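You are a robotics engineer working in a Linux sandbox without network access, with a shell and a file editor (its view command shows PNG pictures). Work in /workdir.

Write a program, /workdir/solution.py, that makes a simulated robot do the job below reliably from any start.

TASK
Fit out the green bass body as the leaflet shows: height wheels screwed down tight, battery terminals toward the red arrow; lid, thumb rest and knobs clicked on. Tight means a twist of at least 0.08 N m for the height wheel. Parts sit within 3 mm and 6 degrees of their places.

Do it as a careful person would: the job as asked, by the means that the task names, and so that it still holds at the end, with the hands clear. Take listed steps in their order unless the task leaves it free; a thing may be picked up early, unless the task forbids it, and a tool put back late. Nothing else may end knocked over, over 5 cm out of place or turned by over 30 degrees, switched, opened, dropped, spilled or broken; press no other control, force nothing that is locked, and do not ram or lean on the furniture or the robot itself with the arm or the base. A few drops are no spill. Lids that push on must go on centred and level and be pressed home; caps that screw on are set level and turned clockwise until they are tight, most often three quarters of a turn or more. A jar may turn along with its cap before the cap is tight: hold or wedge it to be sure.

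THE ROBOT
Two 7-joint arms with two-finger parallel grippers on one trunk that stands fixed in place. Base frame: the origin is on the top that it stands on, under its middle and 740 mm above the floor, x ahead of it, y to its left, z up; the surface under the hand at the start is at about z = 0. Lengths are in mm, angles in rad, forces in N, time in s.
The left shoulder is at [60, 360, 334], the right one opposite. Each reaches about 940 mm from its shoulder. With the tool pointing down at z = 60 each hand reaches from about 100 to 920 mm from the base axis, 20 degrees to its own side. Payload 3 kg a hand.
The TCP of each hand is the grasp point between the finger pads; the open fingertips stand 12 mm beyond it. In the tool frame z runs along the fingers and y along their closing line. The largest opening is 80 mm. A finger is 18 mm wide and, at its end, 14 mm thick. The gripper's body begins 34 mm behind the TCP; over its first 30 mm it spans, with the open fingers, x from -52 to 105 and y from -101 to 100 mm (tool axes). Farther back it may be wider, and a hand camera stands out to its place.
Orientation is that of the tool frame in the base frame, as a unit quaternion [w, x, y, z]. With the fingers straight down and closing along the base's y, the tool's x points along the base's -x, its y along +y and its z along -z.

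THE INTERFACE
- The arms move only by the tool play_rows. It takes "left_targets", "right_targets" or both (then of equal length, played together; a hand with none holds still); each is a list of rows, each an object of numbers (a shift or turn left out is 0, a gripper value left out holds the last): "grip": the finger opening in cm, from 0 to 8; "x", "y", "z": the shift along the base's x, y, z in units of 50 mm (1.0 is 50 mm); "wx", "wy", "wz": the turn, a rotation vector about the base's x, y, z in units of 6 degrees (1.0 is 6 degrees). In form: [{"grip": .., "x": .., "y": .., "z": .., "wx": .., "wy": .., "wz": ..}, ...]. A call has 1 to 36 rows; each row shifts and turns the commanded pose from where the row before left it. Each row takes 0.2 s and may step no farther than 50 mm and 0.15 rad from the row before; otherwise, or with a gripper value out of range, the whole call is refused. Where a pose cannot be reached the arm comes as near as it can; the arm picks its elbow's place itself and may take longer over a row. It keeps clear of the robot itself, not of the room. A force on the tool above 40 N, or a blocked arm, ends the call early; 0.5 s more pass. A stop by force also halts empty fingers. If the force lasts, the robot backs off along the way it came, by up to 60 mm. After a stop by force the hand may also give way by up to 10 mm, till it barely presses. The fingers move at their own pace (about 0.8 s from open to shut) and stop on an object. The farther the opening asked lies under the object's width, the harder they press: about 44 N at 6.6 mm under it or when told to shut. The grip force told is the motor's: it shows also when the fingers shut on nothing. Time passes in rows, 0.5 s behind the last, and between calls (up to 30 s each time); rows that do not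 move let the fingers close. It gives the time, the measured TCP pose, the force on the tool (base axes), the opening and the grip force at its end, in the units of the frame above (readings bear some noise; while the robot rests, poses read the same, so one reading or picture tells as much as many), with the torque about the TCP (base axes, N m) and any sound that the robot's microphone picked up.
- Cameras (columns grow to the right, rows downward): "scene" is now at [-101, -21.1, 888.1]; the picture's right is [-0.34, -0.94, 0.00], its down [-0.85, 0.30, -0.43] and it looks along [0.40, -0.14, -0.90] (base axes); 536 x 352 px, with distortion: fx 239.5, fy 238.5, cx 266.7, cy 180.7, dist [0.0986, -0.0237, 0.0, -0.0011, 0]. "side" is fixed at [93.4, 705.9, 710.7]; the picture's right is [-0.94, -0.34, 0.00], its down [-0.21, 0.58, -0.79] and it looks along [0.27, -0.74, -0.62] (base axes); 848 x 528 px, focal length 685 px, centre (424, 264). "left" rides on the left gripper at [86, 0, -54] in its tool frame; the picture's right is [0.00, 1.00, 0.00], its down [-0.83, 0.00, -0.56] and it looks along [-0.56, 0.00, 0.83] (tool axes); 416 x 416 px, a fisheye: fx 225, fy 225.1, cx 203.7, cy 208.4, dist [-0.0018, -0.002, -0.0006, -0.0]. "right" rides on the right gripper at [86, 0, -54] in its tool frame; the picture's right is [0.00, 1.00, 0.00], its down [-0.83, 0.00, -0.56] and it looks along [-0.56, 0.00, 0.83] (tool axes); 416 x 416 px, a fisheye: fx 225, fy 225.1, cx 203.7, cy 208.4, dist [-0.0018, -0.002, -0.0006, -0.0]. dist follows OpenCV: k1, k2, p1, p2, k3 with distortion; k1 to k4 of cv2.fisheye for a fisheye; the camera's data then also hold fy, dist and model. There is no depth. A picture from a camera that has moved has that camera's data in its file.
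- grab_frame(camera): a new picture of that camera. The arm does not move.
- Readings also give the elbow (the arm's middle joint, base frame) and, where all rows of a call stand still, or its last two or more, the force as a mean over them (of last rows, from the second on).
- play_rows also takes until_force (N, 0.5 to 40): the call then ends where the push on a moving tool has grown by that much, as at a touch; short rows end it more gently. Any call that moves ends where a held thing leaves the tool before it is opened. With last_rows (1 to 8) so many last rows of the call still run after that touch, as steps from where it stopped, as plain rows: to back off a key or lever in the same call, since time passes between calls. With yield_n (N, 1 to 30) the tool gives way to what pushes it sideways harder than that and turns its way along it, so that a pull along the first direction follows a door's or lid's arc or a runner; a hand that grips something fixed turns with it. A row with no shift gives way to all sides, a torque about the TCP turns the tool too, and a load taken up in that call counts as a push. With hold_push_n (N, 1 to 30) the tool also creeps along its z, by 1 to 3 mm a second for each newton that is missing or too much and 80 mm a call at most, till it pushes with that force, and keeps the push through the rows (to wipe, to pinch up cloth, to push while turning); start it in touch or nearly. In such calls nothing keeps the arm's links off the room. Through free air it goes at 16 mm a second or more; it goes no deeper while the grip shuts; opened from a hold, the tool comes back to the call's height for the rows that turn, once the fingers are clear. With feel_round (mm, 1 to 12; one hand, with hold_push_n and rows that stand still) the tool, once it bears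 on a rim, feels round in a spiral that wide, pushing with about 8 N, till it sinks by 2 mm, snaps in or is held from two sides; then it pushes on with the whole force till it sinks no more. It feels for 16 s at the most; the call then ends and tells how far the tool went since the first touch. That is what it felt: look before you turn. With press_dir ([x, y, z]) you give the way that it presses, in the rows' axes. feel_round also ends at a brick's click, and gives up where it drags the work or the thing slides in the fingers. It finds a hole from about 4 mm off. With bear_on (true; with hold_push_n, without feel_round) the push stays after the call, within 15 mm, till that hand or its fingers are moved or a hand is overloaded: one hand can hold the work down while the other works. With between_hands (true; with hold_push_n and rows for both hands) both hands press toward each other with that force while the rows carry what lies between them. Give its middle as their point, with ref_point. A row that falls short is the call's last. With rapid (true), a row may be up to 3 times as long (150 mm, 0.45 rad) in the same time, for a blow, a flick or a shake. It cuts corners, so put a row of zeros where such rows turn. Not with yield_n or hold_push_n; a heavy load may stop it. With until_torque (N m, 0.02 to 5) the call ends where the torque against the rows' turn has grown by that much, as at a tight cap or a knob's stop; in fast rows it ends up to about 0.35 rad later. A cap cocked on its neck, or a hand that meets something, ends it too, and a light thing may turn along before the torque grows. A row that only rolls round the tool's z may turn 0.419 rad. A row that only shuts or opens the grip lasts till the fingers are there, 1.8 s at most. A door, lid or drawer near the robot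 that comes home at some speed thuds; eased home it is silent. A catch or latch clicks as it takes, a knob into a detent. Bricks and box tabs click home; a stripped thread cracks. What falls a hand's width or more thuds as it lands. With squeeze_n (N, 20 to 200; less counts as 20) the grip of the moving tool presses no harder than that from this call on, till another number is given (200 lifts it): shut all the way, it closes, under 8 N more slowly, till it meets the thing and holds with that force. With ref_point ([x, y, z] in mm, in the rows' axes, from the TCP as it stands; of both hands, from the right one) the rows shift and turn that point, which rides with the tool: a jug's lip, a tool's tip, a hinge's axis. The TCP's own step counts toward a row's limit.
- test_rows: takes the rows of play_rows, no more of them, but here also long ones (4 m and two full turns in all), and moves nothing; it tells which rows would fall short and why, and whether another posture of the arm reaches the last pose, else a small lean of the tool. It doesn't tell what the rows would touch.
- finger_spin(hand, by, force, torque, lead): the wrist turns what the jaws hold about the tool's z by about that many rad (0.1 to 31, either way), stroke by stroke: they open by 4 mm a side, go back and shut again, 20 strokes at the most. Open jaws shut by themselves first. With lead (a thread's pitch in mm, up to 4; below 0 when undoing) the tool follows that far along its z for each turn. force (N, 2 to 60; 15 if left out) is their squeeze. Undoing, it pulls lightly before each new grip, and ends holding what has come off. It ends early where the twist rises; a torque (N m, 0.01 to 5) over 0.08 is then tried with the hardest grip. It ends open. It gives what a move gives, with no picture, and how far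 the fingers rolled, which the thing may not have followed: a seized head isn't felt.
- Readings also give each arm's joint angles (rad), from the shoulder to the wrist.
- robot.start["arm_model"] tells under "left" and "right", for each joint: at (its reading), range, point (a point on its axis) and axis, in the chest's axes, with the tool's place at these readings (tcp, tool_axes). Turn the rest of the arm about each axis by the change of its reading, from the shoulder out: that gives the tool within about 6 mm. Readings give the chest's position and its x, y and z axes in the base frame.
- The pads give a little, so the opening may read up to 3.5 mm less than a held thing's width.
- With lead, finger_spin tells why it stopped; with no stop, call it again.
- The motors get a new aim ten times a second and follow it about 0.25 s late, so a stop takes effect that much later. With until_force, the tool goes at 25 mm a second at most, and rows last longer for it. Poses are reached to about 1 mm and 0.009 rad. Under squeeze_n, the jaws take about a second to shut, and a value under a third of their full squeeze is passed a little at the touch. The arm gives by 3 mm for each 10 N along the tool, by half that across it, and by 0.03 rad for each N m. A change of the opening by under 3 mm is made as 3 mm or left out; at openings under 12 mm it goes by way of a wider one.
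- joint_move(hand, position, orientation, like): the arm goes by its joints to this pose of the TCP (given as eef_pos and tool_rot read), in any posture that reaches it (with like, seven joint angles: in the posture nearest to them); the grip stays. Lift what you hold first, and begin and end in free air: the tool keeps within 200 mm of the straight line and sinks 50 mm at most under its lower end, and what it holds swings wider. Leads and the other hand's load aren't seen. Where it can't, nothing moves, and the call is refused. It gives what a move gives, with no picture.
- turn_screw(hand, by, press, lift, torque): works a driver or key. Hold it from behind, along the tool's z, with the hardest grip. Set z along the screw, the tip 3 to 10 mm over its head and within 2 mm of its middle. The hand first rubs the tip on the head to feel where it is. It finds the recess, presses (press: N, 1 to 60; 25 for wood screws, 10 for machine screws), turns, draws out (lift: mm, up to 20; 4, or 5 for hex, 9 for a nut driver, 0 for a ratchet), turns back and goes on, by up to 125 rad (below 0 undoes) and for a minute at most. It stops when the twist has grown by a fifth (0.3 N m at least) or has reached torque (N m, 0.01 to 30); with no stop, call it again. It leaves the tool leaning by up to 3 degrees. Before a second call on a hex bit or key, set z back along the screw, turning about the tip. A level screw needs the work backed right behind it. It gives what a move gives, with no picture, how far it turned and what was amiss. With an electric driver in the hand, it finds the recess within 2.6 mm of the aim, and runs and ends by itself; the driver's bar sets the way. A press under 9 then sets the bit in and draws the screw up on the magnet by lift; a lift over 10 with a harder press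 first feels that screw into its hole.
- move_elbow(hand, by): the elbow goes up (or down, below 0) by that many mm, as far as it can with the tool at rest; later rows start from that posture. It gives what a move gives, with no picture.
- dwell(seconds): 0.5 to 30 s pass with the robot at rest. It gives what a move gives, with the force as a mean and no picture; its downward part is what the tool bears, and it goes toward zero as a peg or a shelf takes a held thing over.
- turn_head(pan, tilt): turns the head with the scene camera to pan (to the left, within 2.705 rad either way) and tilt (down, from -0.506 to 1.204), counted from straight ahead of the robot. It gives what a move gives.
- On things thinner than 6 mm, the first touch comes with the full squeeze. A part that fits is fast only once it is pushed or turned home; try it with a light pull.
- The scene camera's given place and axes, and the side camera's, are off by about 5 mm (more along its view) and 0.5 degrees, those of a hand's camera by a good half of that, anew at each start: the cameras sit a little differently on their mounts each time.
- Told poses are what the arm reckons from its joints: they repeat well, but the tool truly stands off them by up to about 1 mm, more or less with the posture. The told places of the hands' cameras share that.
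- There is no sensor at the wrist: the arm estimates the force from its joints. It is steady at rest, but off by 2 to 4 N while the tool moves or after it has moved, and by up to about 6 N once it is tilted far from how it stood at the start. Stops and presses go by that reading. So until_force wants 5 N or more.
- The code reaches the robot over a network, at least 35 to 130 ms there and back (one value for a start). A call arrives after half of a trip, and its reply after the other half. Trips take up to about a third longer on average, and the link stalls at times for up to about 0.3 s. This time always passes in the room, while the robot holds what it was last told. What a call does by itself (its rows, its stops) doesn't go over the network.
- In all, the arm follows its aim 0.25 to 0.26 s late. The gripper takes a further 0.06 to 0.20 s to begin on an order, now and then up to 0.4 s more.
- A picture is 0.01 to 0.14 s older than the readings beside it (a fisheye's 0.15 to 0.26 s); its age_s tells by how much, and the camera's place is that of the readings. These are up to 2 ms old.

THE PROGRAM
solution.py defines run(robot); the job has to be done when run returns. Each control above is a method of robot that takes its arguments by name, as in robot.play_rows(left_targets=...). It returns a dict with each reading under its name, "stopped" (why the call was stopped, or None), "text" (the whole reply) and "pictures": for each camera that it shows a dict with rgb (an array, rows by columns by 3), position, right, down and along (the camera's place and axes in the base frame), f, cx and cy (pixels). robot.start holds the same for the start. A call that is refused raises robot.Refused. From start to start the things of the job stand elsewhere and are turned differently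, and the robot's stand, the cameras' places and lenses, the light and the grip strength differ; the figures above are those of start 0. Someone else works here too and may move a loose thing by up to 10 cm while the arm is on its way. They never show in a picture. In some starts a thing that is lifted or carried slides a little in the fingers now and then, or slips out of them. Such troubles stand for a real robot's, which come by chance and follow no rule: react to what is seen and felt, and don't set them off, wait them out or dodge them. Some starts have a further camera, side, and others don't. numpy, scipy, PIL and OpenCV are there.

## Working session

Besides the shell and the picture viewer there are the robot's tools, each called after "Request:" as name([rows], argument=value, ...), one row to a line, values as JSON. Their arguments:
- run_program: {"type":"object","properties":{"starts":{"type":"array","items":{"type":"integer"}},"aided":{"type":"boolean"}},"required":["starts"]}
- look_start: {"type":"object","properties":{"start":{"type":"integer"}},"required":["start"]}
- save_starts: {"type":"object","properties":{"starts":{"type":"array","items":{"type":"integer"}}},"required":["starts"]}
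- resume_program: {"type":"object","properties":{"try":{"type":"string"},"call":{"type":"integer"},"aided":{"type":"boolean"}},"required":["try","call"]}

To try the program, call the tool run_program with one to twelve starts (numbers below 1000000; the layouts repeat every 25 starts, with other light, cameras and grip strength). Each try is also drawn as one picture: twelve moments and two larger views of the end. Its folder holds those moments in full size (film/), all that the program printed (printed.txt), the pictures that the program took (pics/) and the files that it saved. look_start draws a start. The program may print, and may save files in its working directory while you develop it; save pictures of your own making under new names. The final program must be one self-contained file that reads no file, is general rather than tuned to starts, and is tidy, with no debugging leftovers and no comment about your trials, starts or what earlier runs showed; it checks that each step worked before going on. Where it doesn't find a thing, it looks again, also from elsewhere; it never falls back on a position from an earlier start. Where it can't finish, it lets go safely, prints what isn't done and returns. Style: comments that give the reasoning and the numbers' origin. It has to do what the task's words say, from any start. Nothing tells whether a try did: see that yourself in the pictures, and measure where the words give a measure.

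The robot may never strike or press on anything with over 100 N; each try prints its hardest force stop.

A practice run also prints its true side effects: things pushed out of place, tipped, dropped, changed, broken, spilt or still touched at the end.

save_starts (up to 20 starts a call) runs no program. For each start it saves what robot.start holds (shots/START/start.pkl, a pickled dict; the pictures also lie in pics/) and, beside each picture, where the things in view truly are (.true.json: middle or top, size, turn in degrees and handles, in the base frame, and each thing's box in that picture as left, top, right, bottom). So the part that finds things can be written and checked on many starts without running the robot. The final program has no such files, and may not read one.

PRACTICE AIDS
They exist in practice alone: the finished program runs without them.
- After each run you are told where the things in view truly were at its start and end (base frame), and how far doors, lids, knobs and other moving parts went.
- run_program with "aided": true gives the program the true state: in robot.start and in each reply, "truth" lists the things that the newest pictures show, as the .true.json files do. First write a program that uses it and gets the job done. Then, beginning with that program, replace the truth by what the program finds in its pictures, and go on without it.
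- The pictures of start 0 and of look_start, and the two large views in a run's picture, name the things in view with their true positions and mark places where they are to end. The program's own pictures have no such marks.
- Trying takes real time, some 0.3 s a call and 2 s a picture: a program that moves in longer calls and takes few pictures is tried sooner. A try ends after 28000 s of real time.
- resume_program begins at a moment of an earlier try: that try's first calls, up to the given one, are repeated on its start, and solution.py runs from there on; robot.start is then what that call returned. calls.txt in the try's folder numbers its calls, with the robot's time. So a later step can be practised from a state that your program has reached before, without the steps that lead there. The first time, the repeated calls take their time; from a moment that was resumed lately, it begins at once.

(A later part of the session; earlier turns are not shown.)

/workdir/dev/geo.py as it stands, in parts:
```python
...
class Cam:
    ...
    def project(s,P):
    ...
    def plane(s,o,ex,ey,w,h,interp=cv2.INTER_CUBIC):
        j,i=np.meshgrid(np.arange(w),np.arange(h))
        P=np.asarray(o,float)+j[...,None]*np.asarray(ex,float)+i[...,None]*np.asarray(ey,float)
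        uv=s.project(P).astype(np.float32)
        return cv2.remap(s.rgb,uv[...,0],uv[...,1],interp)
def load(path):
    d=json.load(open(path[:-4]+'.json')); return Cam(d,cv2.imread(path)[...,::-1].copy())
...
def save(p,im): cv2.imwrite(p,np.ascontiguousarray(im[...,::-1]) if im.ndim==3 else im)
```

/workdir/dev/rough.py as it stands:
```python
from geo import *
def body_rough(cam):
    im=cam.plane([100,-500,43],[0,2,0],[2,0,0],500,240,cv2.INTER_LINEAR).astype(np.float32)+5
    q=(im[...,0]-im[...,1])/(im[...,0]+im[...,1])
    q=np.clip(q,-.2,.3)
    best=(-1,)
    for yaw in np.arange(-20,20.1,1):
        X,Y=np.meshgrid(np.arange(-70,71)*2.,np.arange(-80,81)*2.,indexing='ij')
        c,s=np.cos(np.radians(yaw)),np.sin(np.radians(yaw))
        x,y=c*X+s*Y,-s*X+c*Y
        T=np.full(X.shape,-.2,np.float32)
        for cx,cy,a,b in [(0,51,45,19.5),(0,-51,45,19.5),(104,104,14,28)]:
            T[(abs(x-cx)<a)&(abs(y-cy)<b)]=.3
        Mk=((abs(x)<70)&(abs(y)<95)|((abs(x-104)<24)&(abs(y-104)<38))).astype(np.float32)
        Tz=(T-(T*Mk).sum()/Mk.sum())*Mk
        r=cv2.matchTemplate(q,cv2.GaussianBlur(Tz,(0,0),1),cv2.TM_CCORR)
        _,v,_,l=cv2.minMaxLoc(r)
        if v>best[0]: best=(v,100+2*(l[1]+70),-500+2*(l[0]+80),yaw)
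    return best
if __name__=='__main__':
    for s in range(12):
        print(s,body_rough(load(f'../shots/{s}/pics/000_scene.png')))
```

```bash
cd /workdir/dev; cat > edge.py <<'E'
import numpy as np, cv2, copy
from scipy.spatial.transform import Rotation as Rot
from geo import *
def ring(cx,cy,a,b,r,step=2.0):
    """points and outward normals of a rounded rectangle a x b"""
    P=[];N=[]
    hx,hy=a/2-r,b/2-r
    for k,(sx,sy) in enumerate([(1,1),(-1,1),(-1,-1),(1,-1)]):
        n=int(round(np.pi/2*r/step*1.5)) if r>1.2 else 0
        for t in (np.arange(n)+.5)/max(n,1):
            an=(k+t)*np.pi/2; d=np.array([np.cos(an),np.sin(an)])
            P.append(np.array([sx*hx,sy*hy])+r*d); N.append(d)
        an=(k+1)*np.pi/2; d=np.round([np.cos(an),np.sin(an)]); L=2*(hx if k%2==0 else hy)
        m=L-(2 if r<=1.2 else 0); n=int(round(m/step))
        for t in ((np.arange(n)+.5)/max(n,1)-.5)*m:
            P.append(d*[a/2,b/2]+t*np.array([-d[1],d[0]])); N.append(d)
    return np.array(P)+[cx,cy],np.array(N)
def lift(P,z): return np.c_[P,np.full(len(P),z)]
def find_edges(img,uv,n,reach,signed,sigma=None):
    t=np.arange(-reach-1.5,reach+1.51,.5)
    tan=np.stack([-n[:,1],n[:,0]],1)
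    prof=0
    for o in (-.8,0,.8):
        g=(uv+o*tan)[:,None]+t[None,:,None]*n[:,None]
        prof=prof+cv2.remap(img,g[...,0].astype(np.float32),g[...,1].astype(np.float32),cv2.INTER_CUBIC)/3
    d=(prof[:,3:]+prof[:,2:-1]-prof[:,1:-2]-prof[:,:-3])/2; tt=(t[3:]+t[:-3])/2
    d=d if signed else (np.linalg.norm(d,axis=-1) if d.ndim==3 else abs(d))
    peak=(d[:,1:-1]>=d[:,2:])&(d[:,1:-1]>d[:,:-2])
    sc=d[:,1:-1]*peak*np.exp(-.5*(tt[1:-1]/(sigma or reach*.7))**2)
    k=sc.argmax(1)+1; i=np.arange(len(uv))
    a,b,c=d[i,k-1],d[i,k],d[i,k+1]
    off=tt[k]+.5*.5*(a-c)/np.minimum(a-2*b+c,-1e-6)
    return off,np.where(sc.max(1)>0,b,0)
def moved(cam,x):
    c=copy.copy(cam); c.p=cam.p+x[:3]@cam.R; c.R=Rot.from_rotvec(x[3:6]).as_matrix().T@cam.R
    return c
E
cat > bodyfit.py <<'E'
from edge import *
import pickle,sys
np.set_printoptions(precision=2,suppress=True,linewidth=170)
G0=dict(c1=[0,51,90,39,3.],c2=[0,-51,90,39,3.],bat=[104,104,28,56,2.],neck=[0,-147,61,70,2.],
 p1=[45,121,5,23],p2=[-45,121,5,23],s1=[40,178,7,16],s2=[-40,178,7,16],t1=[79,19,5,8],t2=[79,-21,5,8],
 k1=[-98,159,6,13],k2=[-120.5,116,6,13],k3=[-116.5,67.5,6,13],k4=[-95.5,24.5,6,13],arrow=[104,68,57,6])
keys=list(G0); g0=np.concatenate([G0[k] for k in keys]).astype(float)
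def unpack(g):
    o={};i=0
    for k in keys: o[k]=g[i:i+len(G0[k])]; i+=len(G0[k])
    return o
RING={k:ring(0,0,*G0[k][2:5],2.5) for k in keys[:4]}
def model(g,eye):
    G=unpack(g); P=[];N=[];ID=[]
    for j,k in enumerate(keys):
        v=G[k]
        if j<4:
            p,n=RING[k]; a0,b0,r0=G0[k][2:5]
            core=(p-r0*n)/[a0/2-r0,b0/2-r0]
            p=core*[v[2]/2-v[4],v[3]/2-v[4]]+v[4]*n+v[:2]
            if k=='neck': m=RING[k][0][:,1]>-15; p,n=p[m],n[m]
            p,n=lift(p,0),lift(n,0)
        elif k=='arrow':
            c=np.array([[v[0]-v[3],v[1]],[v[0],v[2]],[v[0]+v[3],v[1]]]); p=[];n=[]
            for a in range(3):
                d=c[(a+1)%3]-c[a]
                for t in (.3,.5,.7): p.append(c[a]+t*d); n.append(np.array([d[1],-d[0]])/np.hypot(*d))
            p,n=lift(np.array(p),0.),lift(np.array(n),0)
        else:
            e=eye[:2]-G0[k][:2]; az=np.arctan2(e[1],e[0]); D=np.hypot(*e); r=v[2]/2
            p=[];n=[]
            for a in az+np.pi+np.radians([-70,-35,0,35,70]):
                d=np.array([np.cos(a),np.sin(a),0]); p.append([v[0],v[1],v[3]]+r*d); n.append(d)
            if D>.35*eye[2]:
                for sg in(1,-1):
                    a=az+sg*np.arccos(3/D); d=np.array([np.cos(a),np.sin(a),0])
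                    for z in np.arange(9 if k[0]=='k' else 2,G0[k][3]-.9,1.5): p.append([v[0],v[1],z]+r*d); n.append(d+[0,0,9])
                if k[0]!='k':
                    for a in az+np.radians([-45,0,45]):
                        d=np.array([np.cos(a),np.sin(a),0]); p.append([v[0],v[1],0]+r*d); n.append(d)
            p,n=np.array(p),np.array(n)
        P.append(p);N.append(n);ID+= [j]*len(p)
    P,N=np.vstack(P),np.vstack(N); vert=N[:,2]>5; N[:,2]=0
    T=np.c_[-N[:,1],N[:,0],0*N[:,0]]; T[vert]=[0,0,1]
    return P,T,N,np.array(ID)
def body_R(b): return Rot.from_rotvec([0,0,b[3]]).as_matrix()
runs=[('005_start1',[332,-128,45,0.]),('005_start2',[380,78,45,0.])]
views=[]
for ri,(f,b) in enumerate(runs):
    for h,tag,st,p in pickle.load(open(f'../runs/{f}/log.pkl','rb')):
        if tag=='body':
            c=Cam(p); im=c.rgb.astype(np.float32); c.img=im[...,1]-im[...,0]; c.run=ri; c.st=st; c.h=h; views.append(c)
ng=len(g0); nv=len(views)
x=np.r_[g0,np.concatenate([np.r_[b,np.zeros(6)] for _,b in runs]),np.zeros(6*nv)]; x0=x.copy()
sig=np.r_[np.full(ng,3.),np.tile([20,20,3,.05,5,5,5,.01,.01,.01],2),np.tile([.3,.3,.3,.0007,.0007,.0007],nv)]
def proj(x,i,eye,full=False):
    c=views[i]; b=x[ng+10*c.run:ng+10*c.run+10]; d=x[ng+20+6*i:][:6]
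    cc=moved(moved(c,b[4:]),d); P,T,N,ID=model(x[:ng],eye); R=body_R(b); W=P@R.T+b[:3]
    uv=cc.project(W)
    if not full: return uv
    t=cc.project(W+.1*T@R.T)-uv; t/=np.linalg.norm(t,axis=1)[:,None]; n=np.c_[-t[:,1],t[:,0]]
    n*=np.sign(((cc.project(W+.1*N@R.T)-uv)*n).sum(1))[:,None]
    return uv,n,ID
if __name__=='__main__':
  for it,reach in enumerate([14,12,8,6,4,3,3,2,2,2]):
    s=sig.copy()
    if it<3: s[:ng]=.01
    s[[0,1]]=s[[0,1]]; H=np.diag(1/s**2); gvec=(x0-x)/s**2; res=[]
    for (i,j,w) in [(0,5,1),(1,6,1)]:
        J=np.zeros(len(x)); J[i]=J[j]=1; H+=np.outer(J,J)*1e4; gvec-=J*1e4*(x[i]+x[j])
    J=np.zeros(len(x)); J[0]=1; H+=np.outer(J,J)*1e4; gvec-=J*1e4*x[0]
    for i,c in enumerate(views):
        b=x[ng+10*c.run:]; eye=body_R(b).T@(c.p-b[:3])
        uv,n,ID=proj(x,i,eye,True)
        ok=(np.hypot(uv[:,0]-c.cx,uv[:,1]-c.cy)<215)&(uv.min(1)>8)&(uv.max(1)<408)&((uv[:,1]<255)|((abs(uv[:,0]-c.cx)<70)&(uv[:,1]<335)))
        off,st=find_edges(c.img,uv,n,reach,True)
        k=max(reach*.6,1.0)
        w=ok*np.clip(st/5,0,1)**2*np.clip(1-(off/k/1.3)**2,0,1)**2/.35**2
        idx=list(range(ng))+list(range(ng+10*c.run,ng+10*c.run+10))+list(range(ng+20+6*i,ng+26+6*i))
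        J=np.zeros((len(uv),len(idx)))
        for a,j in enumerate(idx):
            if it<3 and j<ng: continue
            y=x.copy(); y[j]+=1e-4; J[:,a]=((proj(y,i,eye)-uv)*n).sum(1)/1e-4
        H[np.ix_(idx,idx)]+=J.T@(J*w[:,None]); gvec[idx]+=J.T@(w*off); res+=list(off[w>.5])
    x=x+np.linalg.solve(H,gvec); print(it,len(res),np.std(res).round(3))
  for k,v in unpack(x[:ng]).items(): print(k,v)
  for r in range(2): b=x[ng+10*r:][:10]; print(b[:3],np.degrees(b[3]),b[4:7],np.degrees(b[7:]))
  D=x[ng+20:].reshape(-1,6)
  for c,d in zip(views,D): print(c.run,c.p.round(0),d[:3]@c.R,np.degrees(d[3:]@c.R))
  np.save('bodyfit.npy',x)
  out=[]
  for i in (6,7,9,10,15,20):
    c=views[i]; b=x[ng+10*c.run:]; uv=proj(x,i,body_R(b).T@(c.p-b[:3])); im=cv2.resize(c.rgb,None,fx=3,fy=3,interpolation=cv2.INTER_CUBIC)
    for u in uv: cv2.circle(im,(int(u[0]*3+1.5),int(u[1]*3+1.5)),1,(255,0,255),-1)
    out.append(im[100:800,250:950][::-1,::-1])
  save('/tmp/a.png',np.vstack([np.hstack(out[:3]),np.hstack(out[3:])]))
E
time python3 bodyfit.py
```

```text
0 11705 4.916
1 13358 1.692
2 13412 0.858
3 13363 0.748
4 13341 0.402
5 13289 0.362
6 13286 0.358
7 13177 0.327
8 13175 0.326
9 13172 0.326
c1 [ 0.01 50.91 90.09 39.17  3.91]
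c2 [ -0.01 -50.91  89.96  39.06   3.92]
bat [104.08 103.91  28.23  56.57   4.13]
neck [  -0.07 -146.14   60.58   70.35    4.61]
p1 [ 45.83 121.1    6.11  21.72]
p2 [-46.25 121.04   6.    22.06]
s1 [ 38.8  177.38   7.42  15.25]
s2 [-39.31 177.36   7.59  15.08]
t1 [77.74 19.06  4.27  7.84]
t2 [ 77.84 -21.     4.35   7.53]
k1 [-98.4  157.14   5.62  12.63]
k2 [-120.3   113.87    5.54   12.86]
k3 [-116.43   67.19    5.85   12.66]
k4 [-95.34  24.     5.84  12.53]
arrow [104.14  68.1   56.73   6.07]
[ 326.04 -122.77   45.08] 0.025327233127037413 [ 0.68  1.48 -1.89] [ 0.15 -0.   -0.06]
[375.93  76.32  45.13] 0.1030804077185697 [-2.08  0.52  3.69] [ 0.38 -0.07 -0.01]
0 [ 284. -107.  229.] [ 0.05  0.02 -0.14] [ 0.03 -0.03 -0.02]
0 [303. -73. 228.] [-0.11 -0.02  0.07] [-0.03  0.02  0.  ]
0 [330. -69. 229.] [-0.03 -0.02 -0.03] [-0.01  0.03  0.01]
0 [ 304. -140.  230.] [0.08 0.25 0.06] [ 0.02 -0.01 -0.02]
0 [ 329. -145.  229.] [-0.22 -0.01  0.26] [0.09 0.03 0.04]
0 [ 345. -128.  262.] [0.07 0.22 0.31] [0.02 0.03 0.02]
0 [185.   9. 150.] [-0.04 -0.04  0.01] [-0.02  0.07  0.05]
0 [190. -82. 150.] [ 0.05  0.05 -0.07] [ 0.01 -0.02  0.  ]
0 [256.  23. 151.] [-0.19 -0.13  0.05] [-0.01  0.03  0.05]
0 [336.  23. 150.] [-0.04 -0.05  0.2 ] [-0.01  0.04 -0.05]
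0 [366. -37. 151.] [-0.03  0.01 -0.02] [0.04 0.02 0.01]
0 [ 356. -128.  150.] [-0.03 -0.13 -0.2 ] [ 0.03 -0.05 -0.06]
0 [ 296. -127.  150.] [ 0.05  0.04 -0.23] [0.01 0.04 0.  ]
0 [ 295. -207.  150.] [ 0.01  0.25 -0.19] [-0.05  0.   -0.07]
0 [402. -61. 170.] [ 0.12 -0.    0.23] [ 0.    0.07 -0.01]
0 [333.  49. 171.] [-0.02 -0.05 -0.15] [-0.05  0.04  0.  ]
0 [227.  -1. 170.] [0.12 0.02 0.09] [-0.01  0.03  0.03]
0 [ 333. -101.  170.] [-0.21 -0.15 -0.05] [0.02 0.   0.01]
0 [333.  -2. 170.] [ 0.09 -0.1  -0.22] [ 0.    0.03 -0.07]
0 [392. -53. 170.] [ 0.19  0.05 -0.1 ] [-0.01  0.04 -0.02]
0 [233. -63. 171.] [ 0.1  -0.21  0.12] [-0.05  0.07  0.09]
1 [332.  98. 230.] [-0.02  0.28 -0.16] [ 0.05 -0.05 -0.03]
1 [351. 132. 230.] [ 0.32  0.03 -0.08] [ 0.01 -0.04  0.01]
1 [378. 135. 231.] [0.48 0.1  0.13] [-0.04 -0.03 -0.  ]
1 [351.  66. 230.] [-0.18  0.58 -0.19] [-0.02 -0.01 -0.04]
1 [378.  60. 230.] [ 0.06  0.18 -0.05] [0.03 0.01 0.05]
1 [393.  79. 263.] [0.01 0.04 0.33] [-0.01  0.01 -0.06]
1 [234. 212. 152.] [-0.54 -0.03 -0.42] [-0.    0.07  0.05]
1 [238. 123. 152.] [ 0.11  0.12 -0.59] [0.01 0.04 0.03]
1 [303. 228. 151.] [-0.39  0.21 -0.27] [-0.03  0.02  0.07]
1 [383. 229. 152.] [-0.05 -0.11  0.19] [ 0.03  0.03 -0.07]
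1 [413. 167. 151.] [-0.35 -0.65  0.49] [ 0.03  0.01 -0.01]
1 [403.  78. 152.] [-0.11 -0.42  0.06] [-0.01 -0.   -0.03]
1 [344.  79. 152.] [ 0.18 -0.5   0.08] [ 0.03  0.02 -0.02]
1 [343.  -3. 152.] [-0.14  0.21  0.16] [-0.15  0.   -0.06]
1 [451. 145. 170.] [ 0.35 -0.34 -0.  ] [-0.01  0.05 -0.04]
1 [379. 254. 171.] [-0.17  0.1   0.09] [-0.04 -0.04  0.02]
1 [276. 205. 171.] [-0.16 -0.02  0.03] [-0.03  0.01  0.  ]
1 [380. 104. 172.] [ 0.17 -0.2   0.1 ] [-0.02 -0.01 -0.  ]
1 [380. 203. 172.] [-0.17  0.19  0.06] [0.02 0.   0.01]
1 [440. 151. 171.] [-0.01  0.05 -0.22] [-0.02  0.   -0.02]
1 [282. 141. 171.] [0.64 0.18 0.25] [-0.05 -0.02  0.13]
real	0m32.108s
user	1m2.839s
sys	0m0.229s
```

View /tmp/a.png

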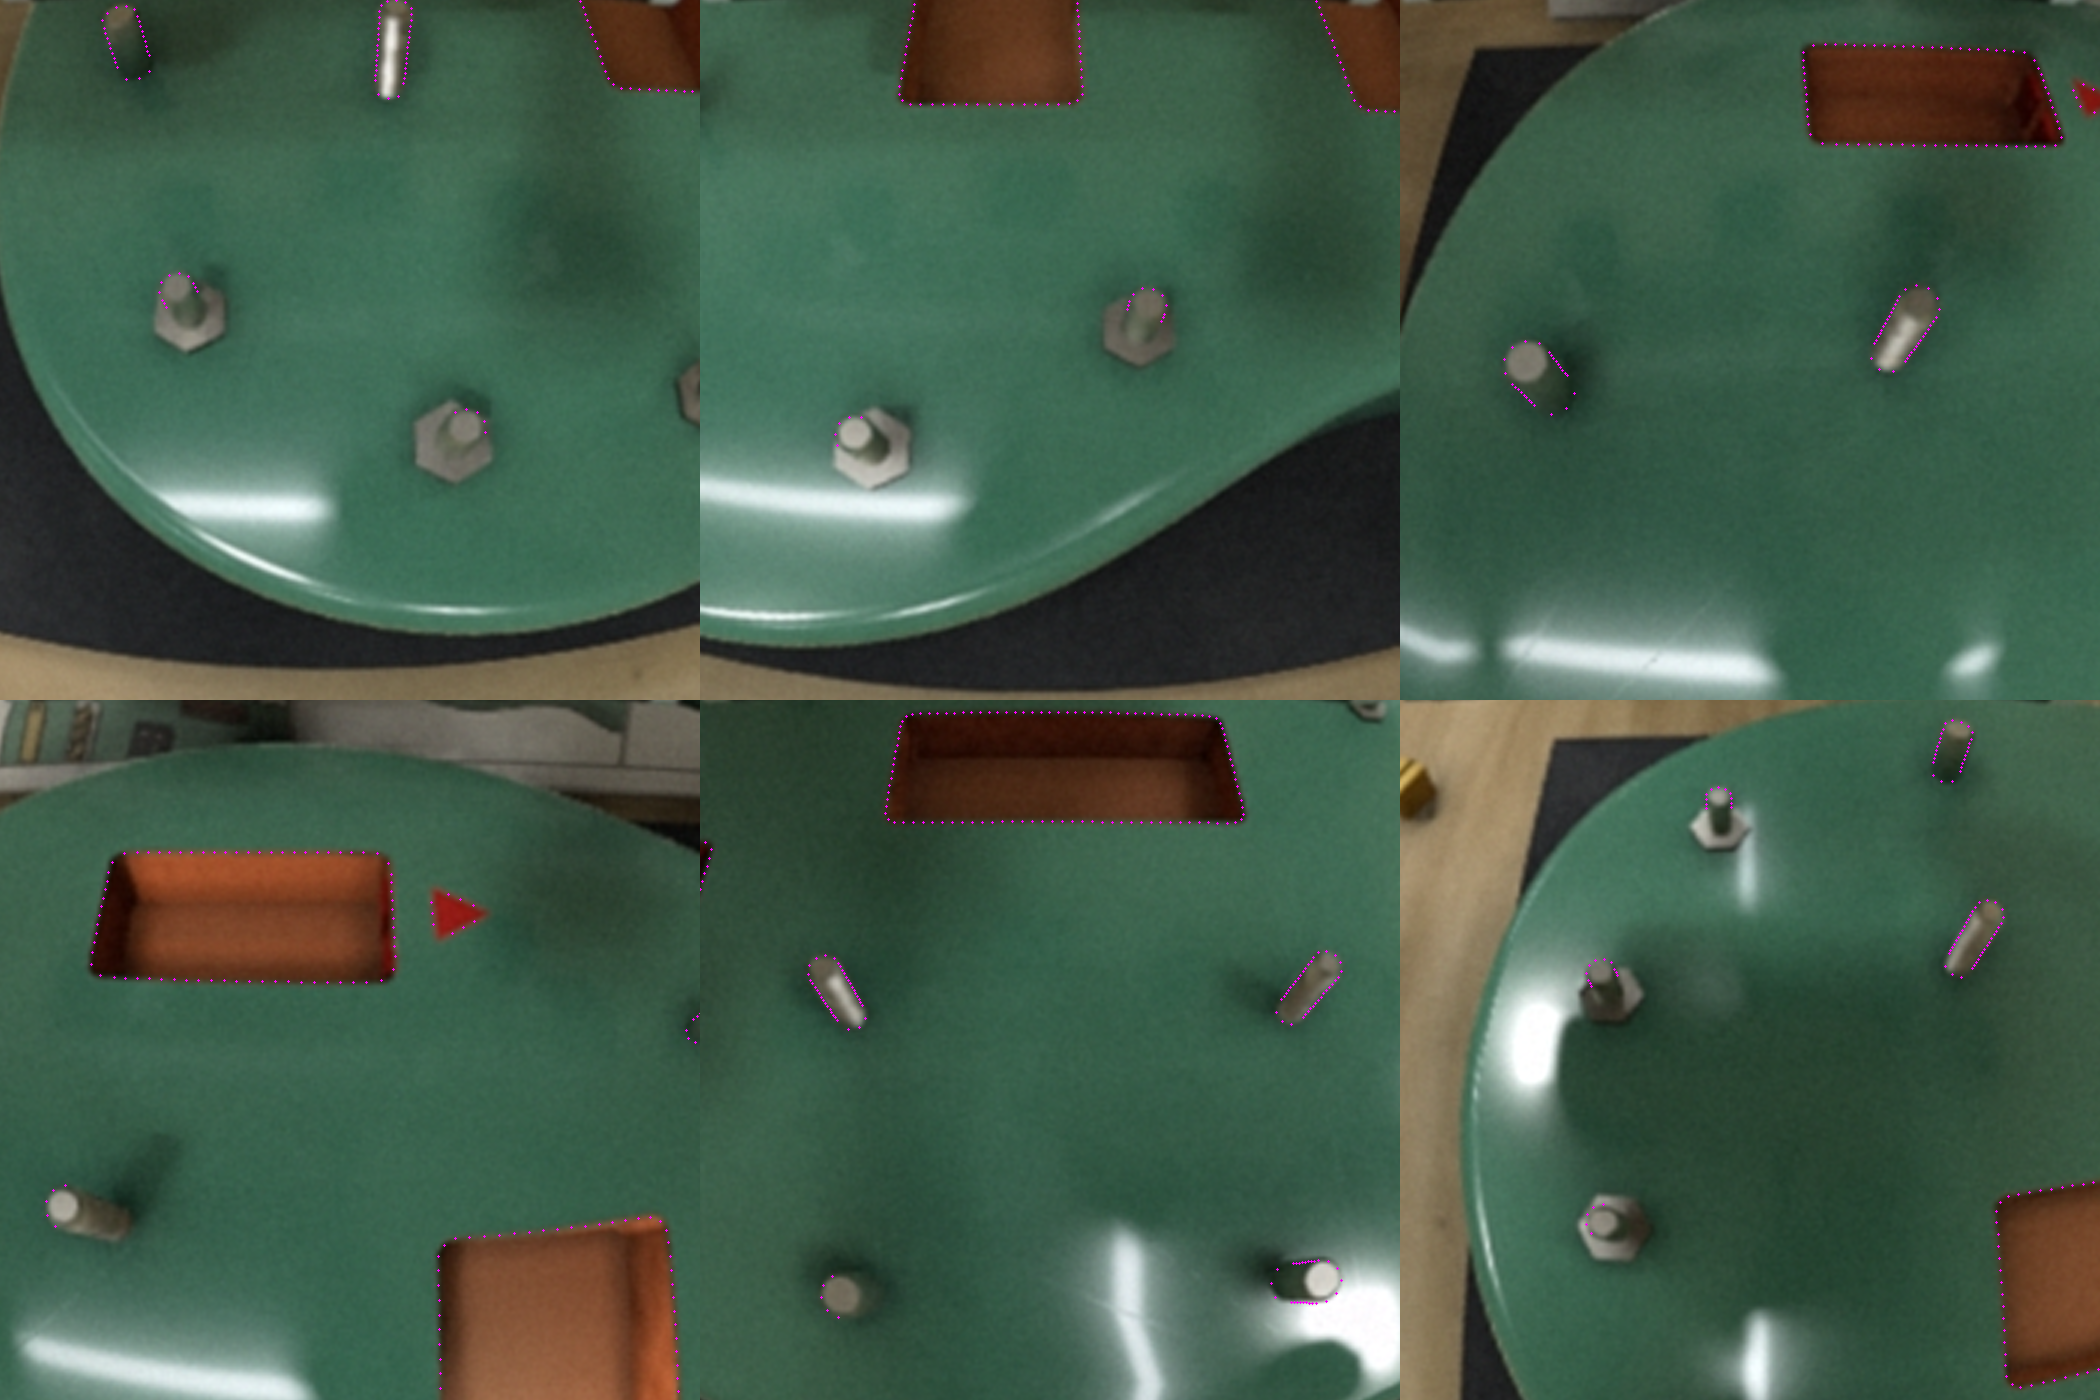

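```bash
cd /workdir/dev; cat > /tmp/m.py <<'E'
import sys; sys.path.insert(0,'/workdir/dev')
from rough import *
out=[];o2=[]
for s in range(12):
    c=load(f'../shots/{s}/pics/000_scene.png')
    _,bx,by,_=body_rough(c)
    up=np.array([146,0,267.]); up/=np.linalg.norm(up)
    im=c.plane(np.array([bx+178,by+300,0])+up*340,[0,-1.5,0],-up*1.5,400,250).copy()
    for Y in (200,-200): im[::3,int((300-Y)/1.5)]=(255,0,0)
    im[int(340/1.5),::3]=(255,0,0); im[int((340-304)/1.5),::3]=(255,0,0)
    out.append(im)
    c=load(f'../shots/{s}/pics/000_side.png')
    o2.append(c.plane(np.array([bx+178,by+300,0])+up*340,[0,-1.5,0],-up*1.5,400,250))
save('/tmp/a.png',np.vstack([np.hstack(out[i*4:i*4+4]) for i in range(3)]+[np.hstack(o2[i*4:i*4+4]) for i in range(3)]))
E
python3 /tmp/m.py
```

```text
(no output)
```

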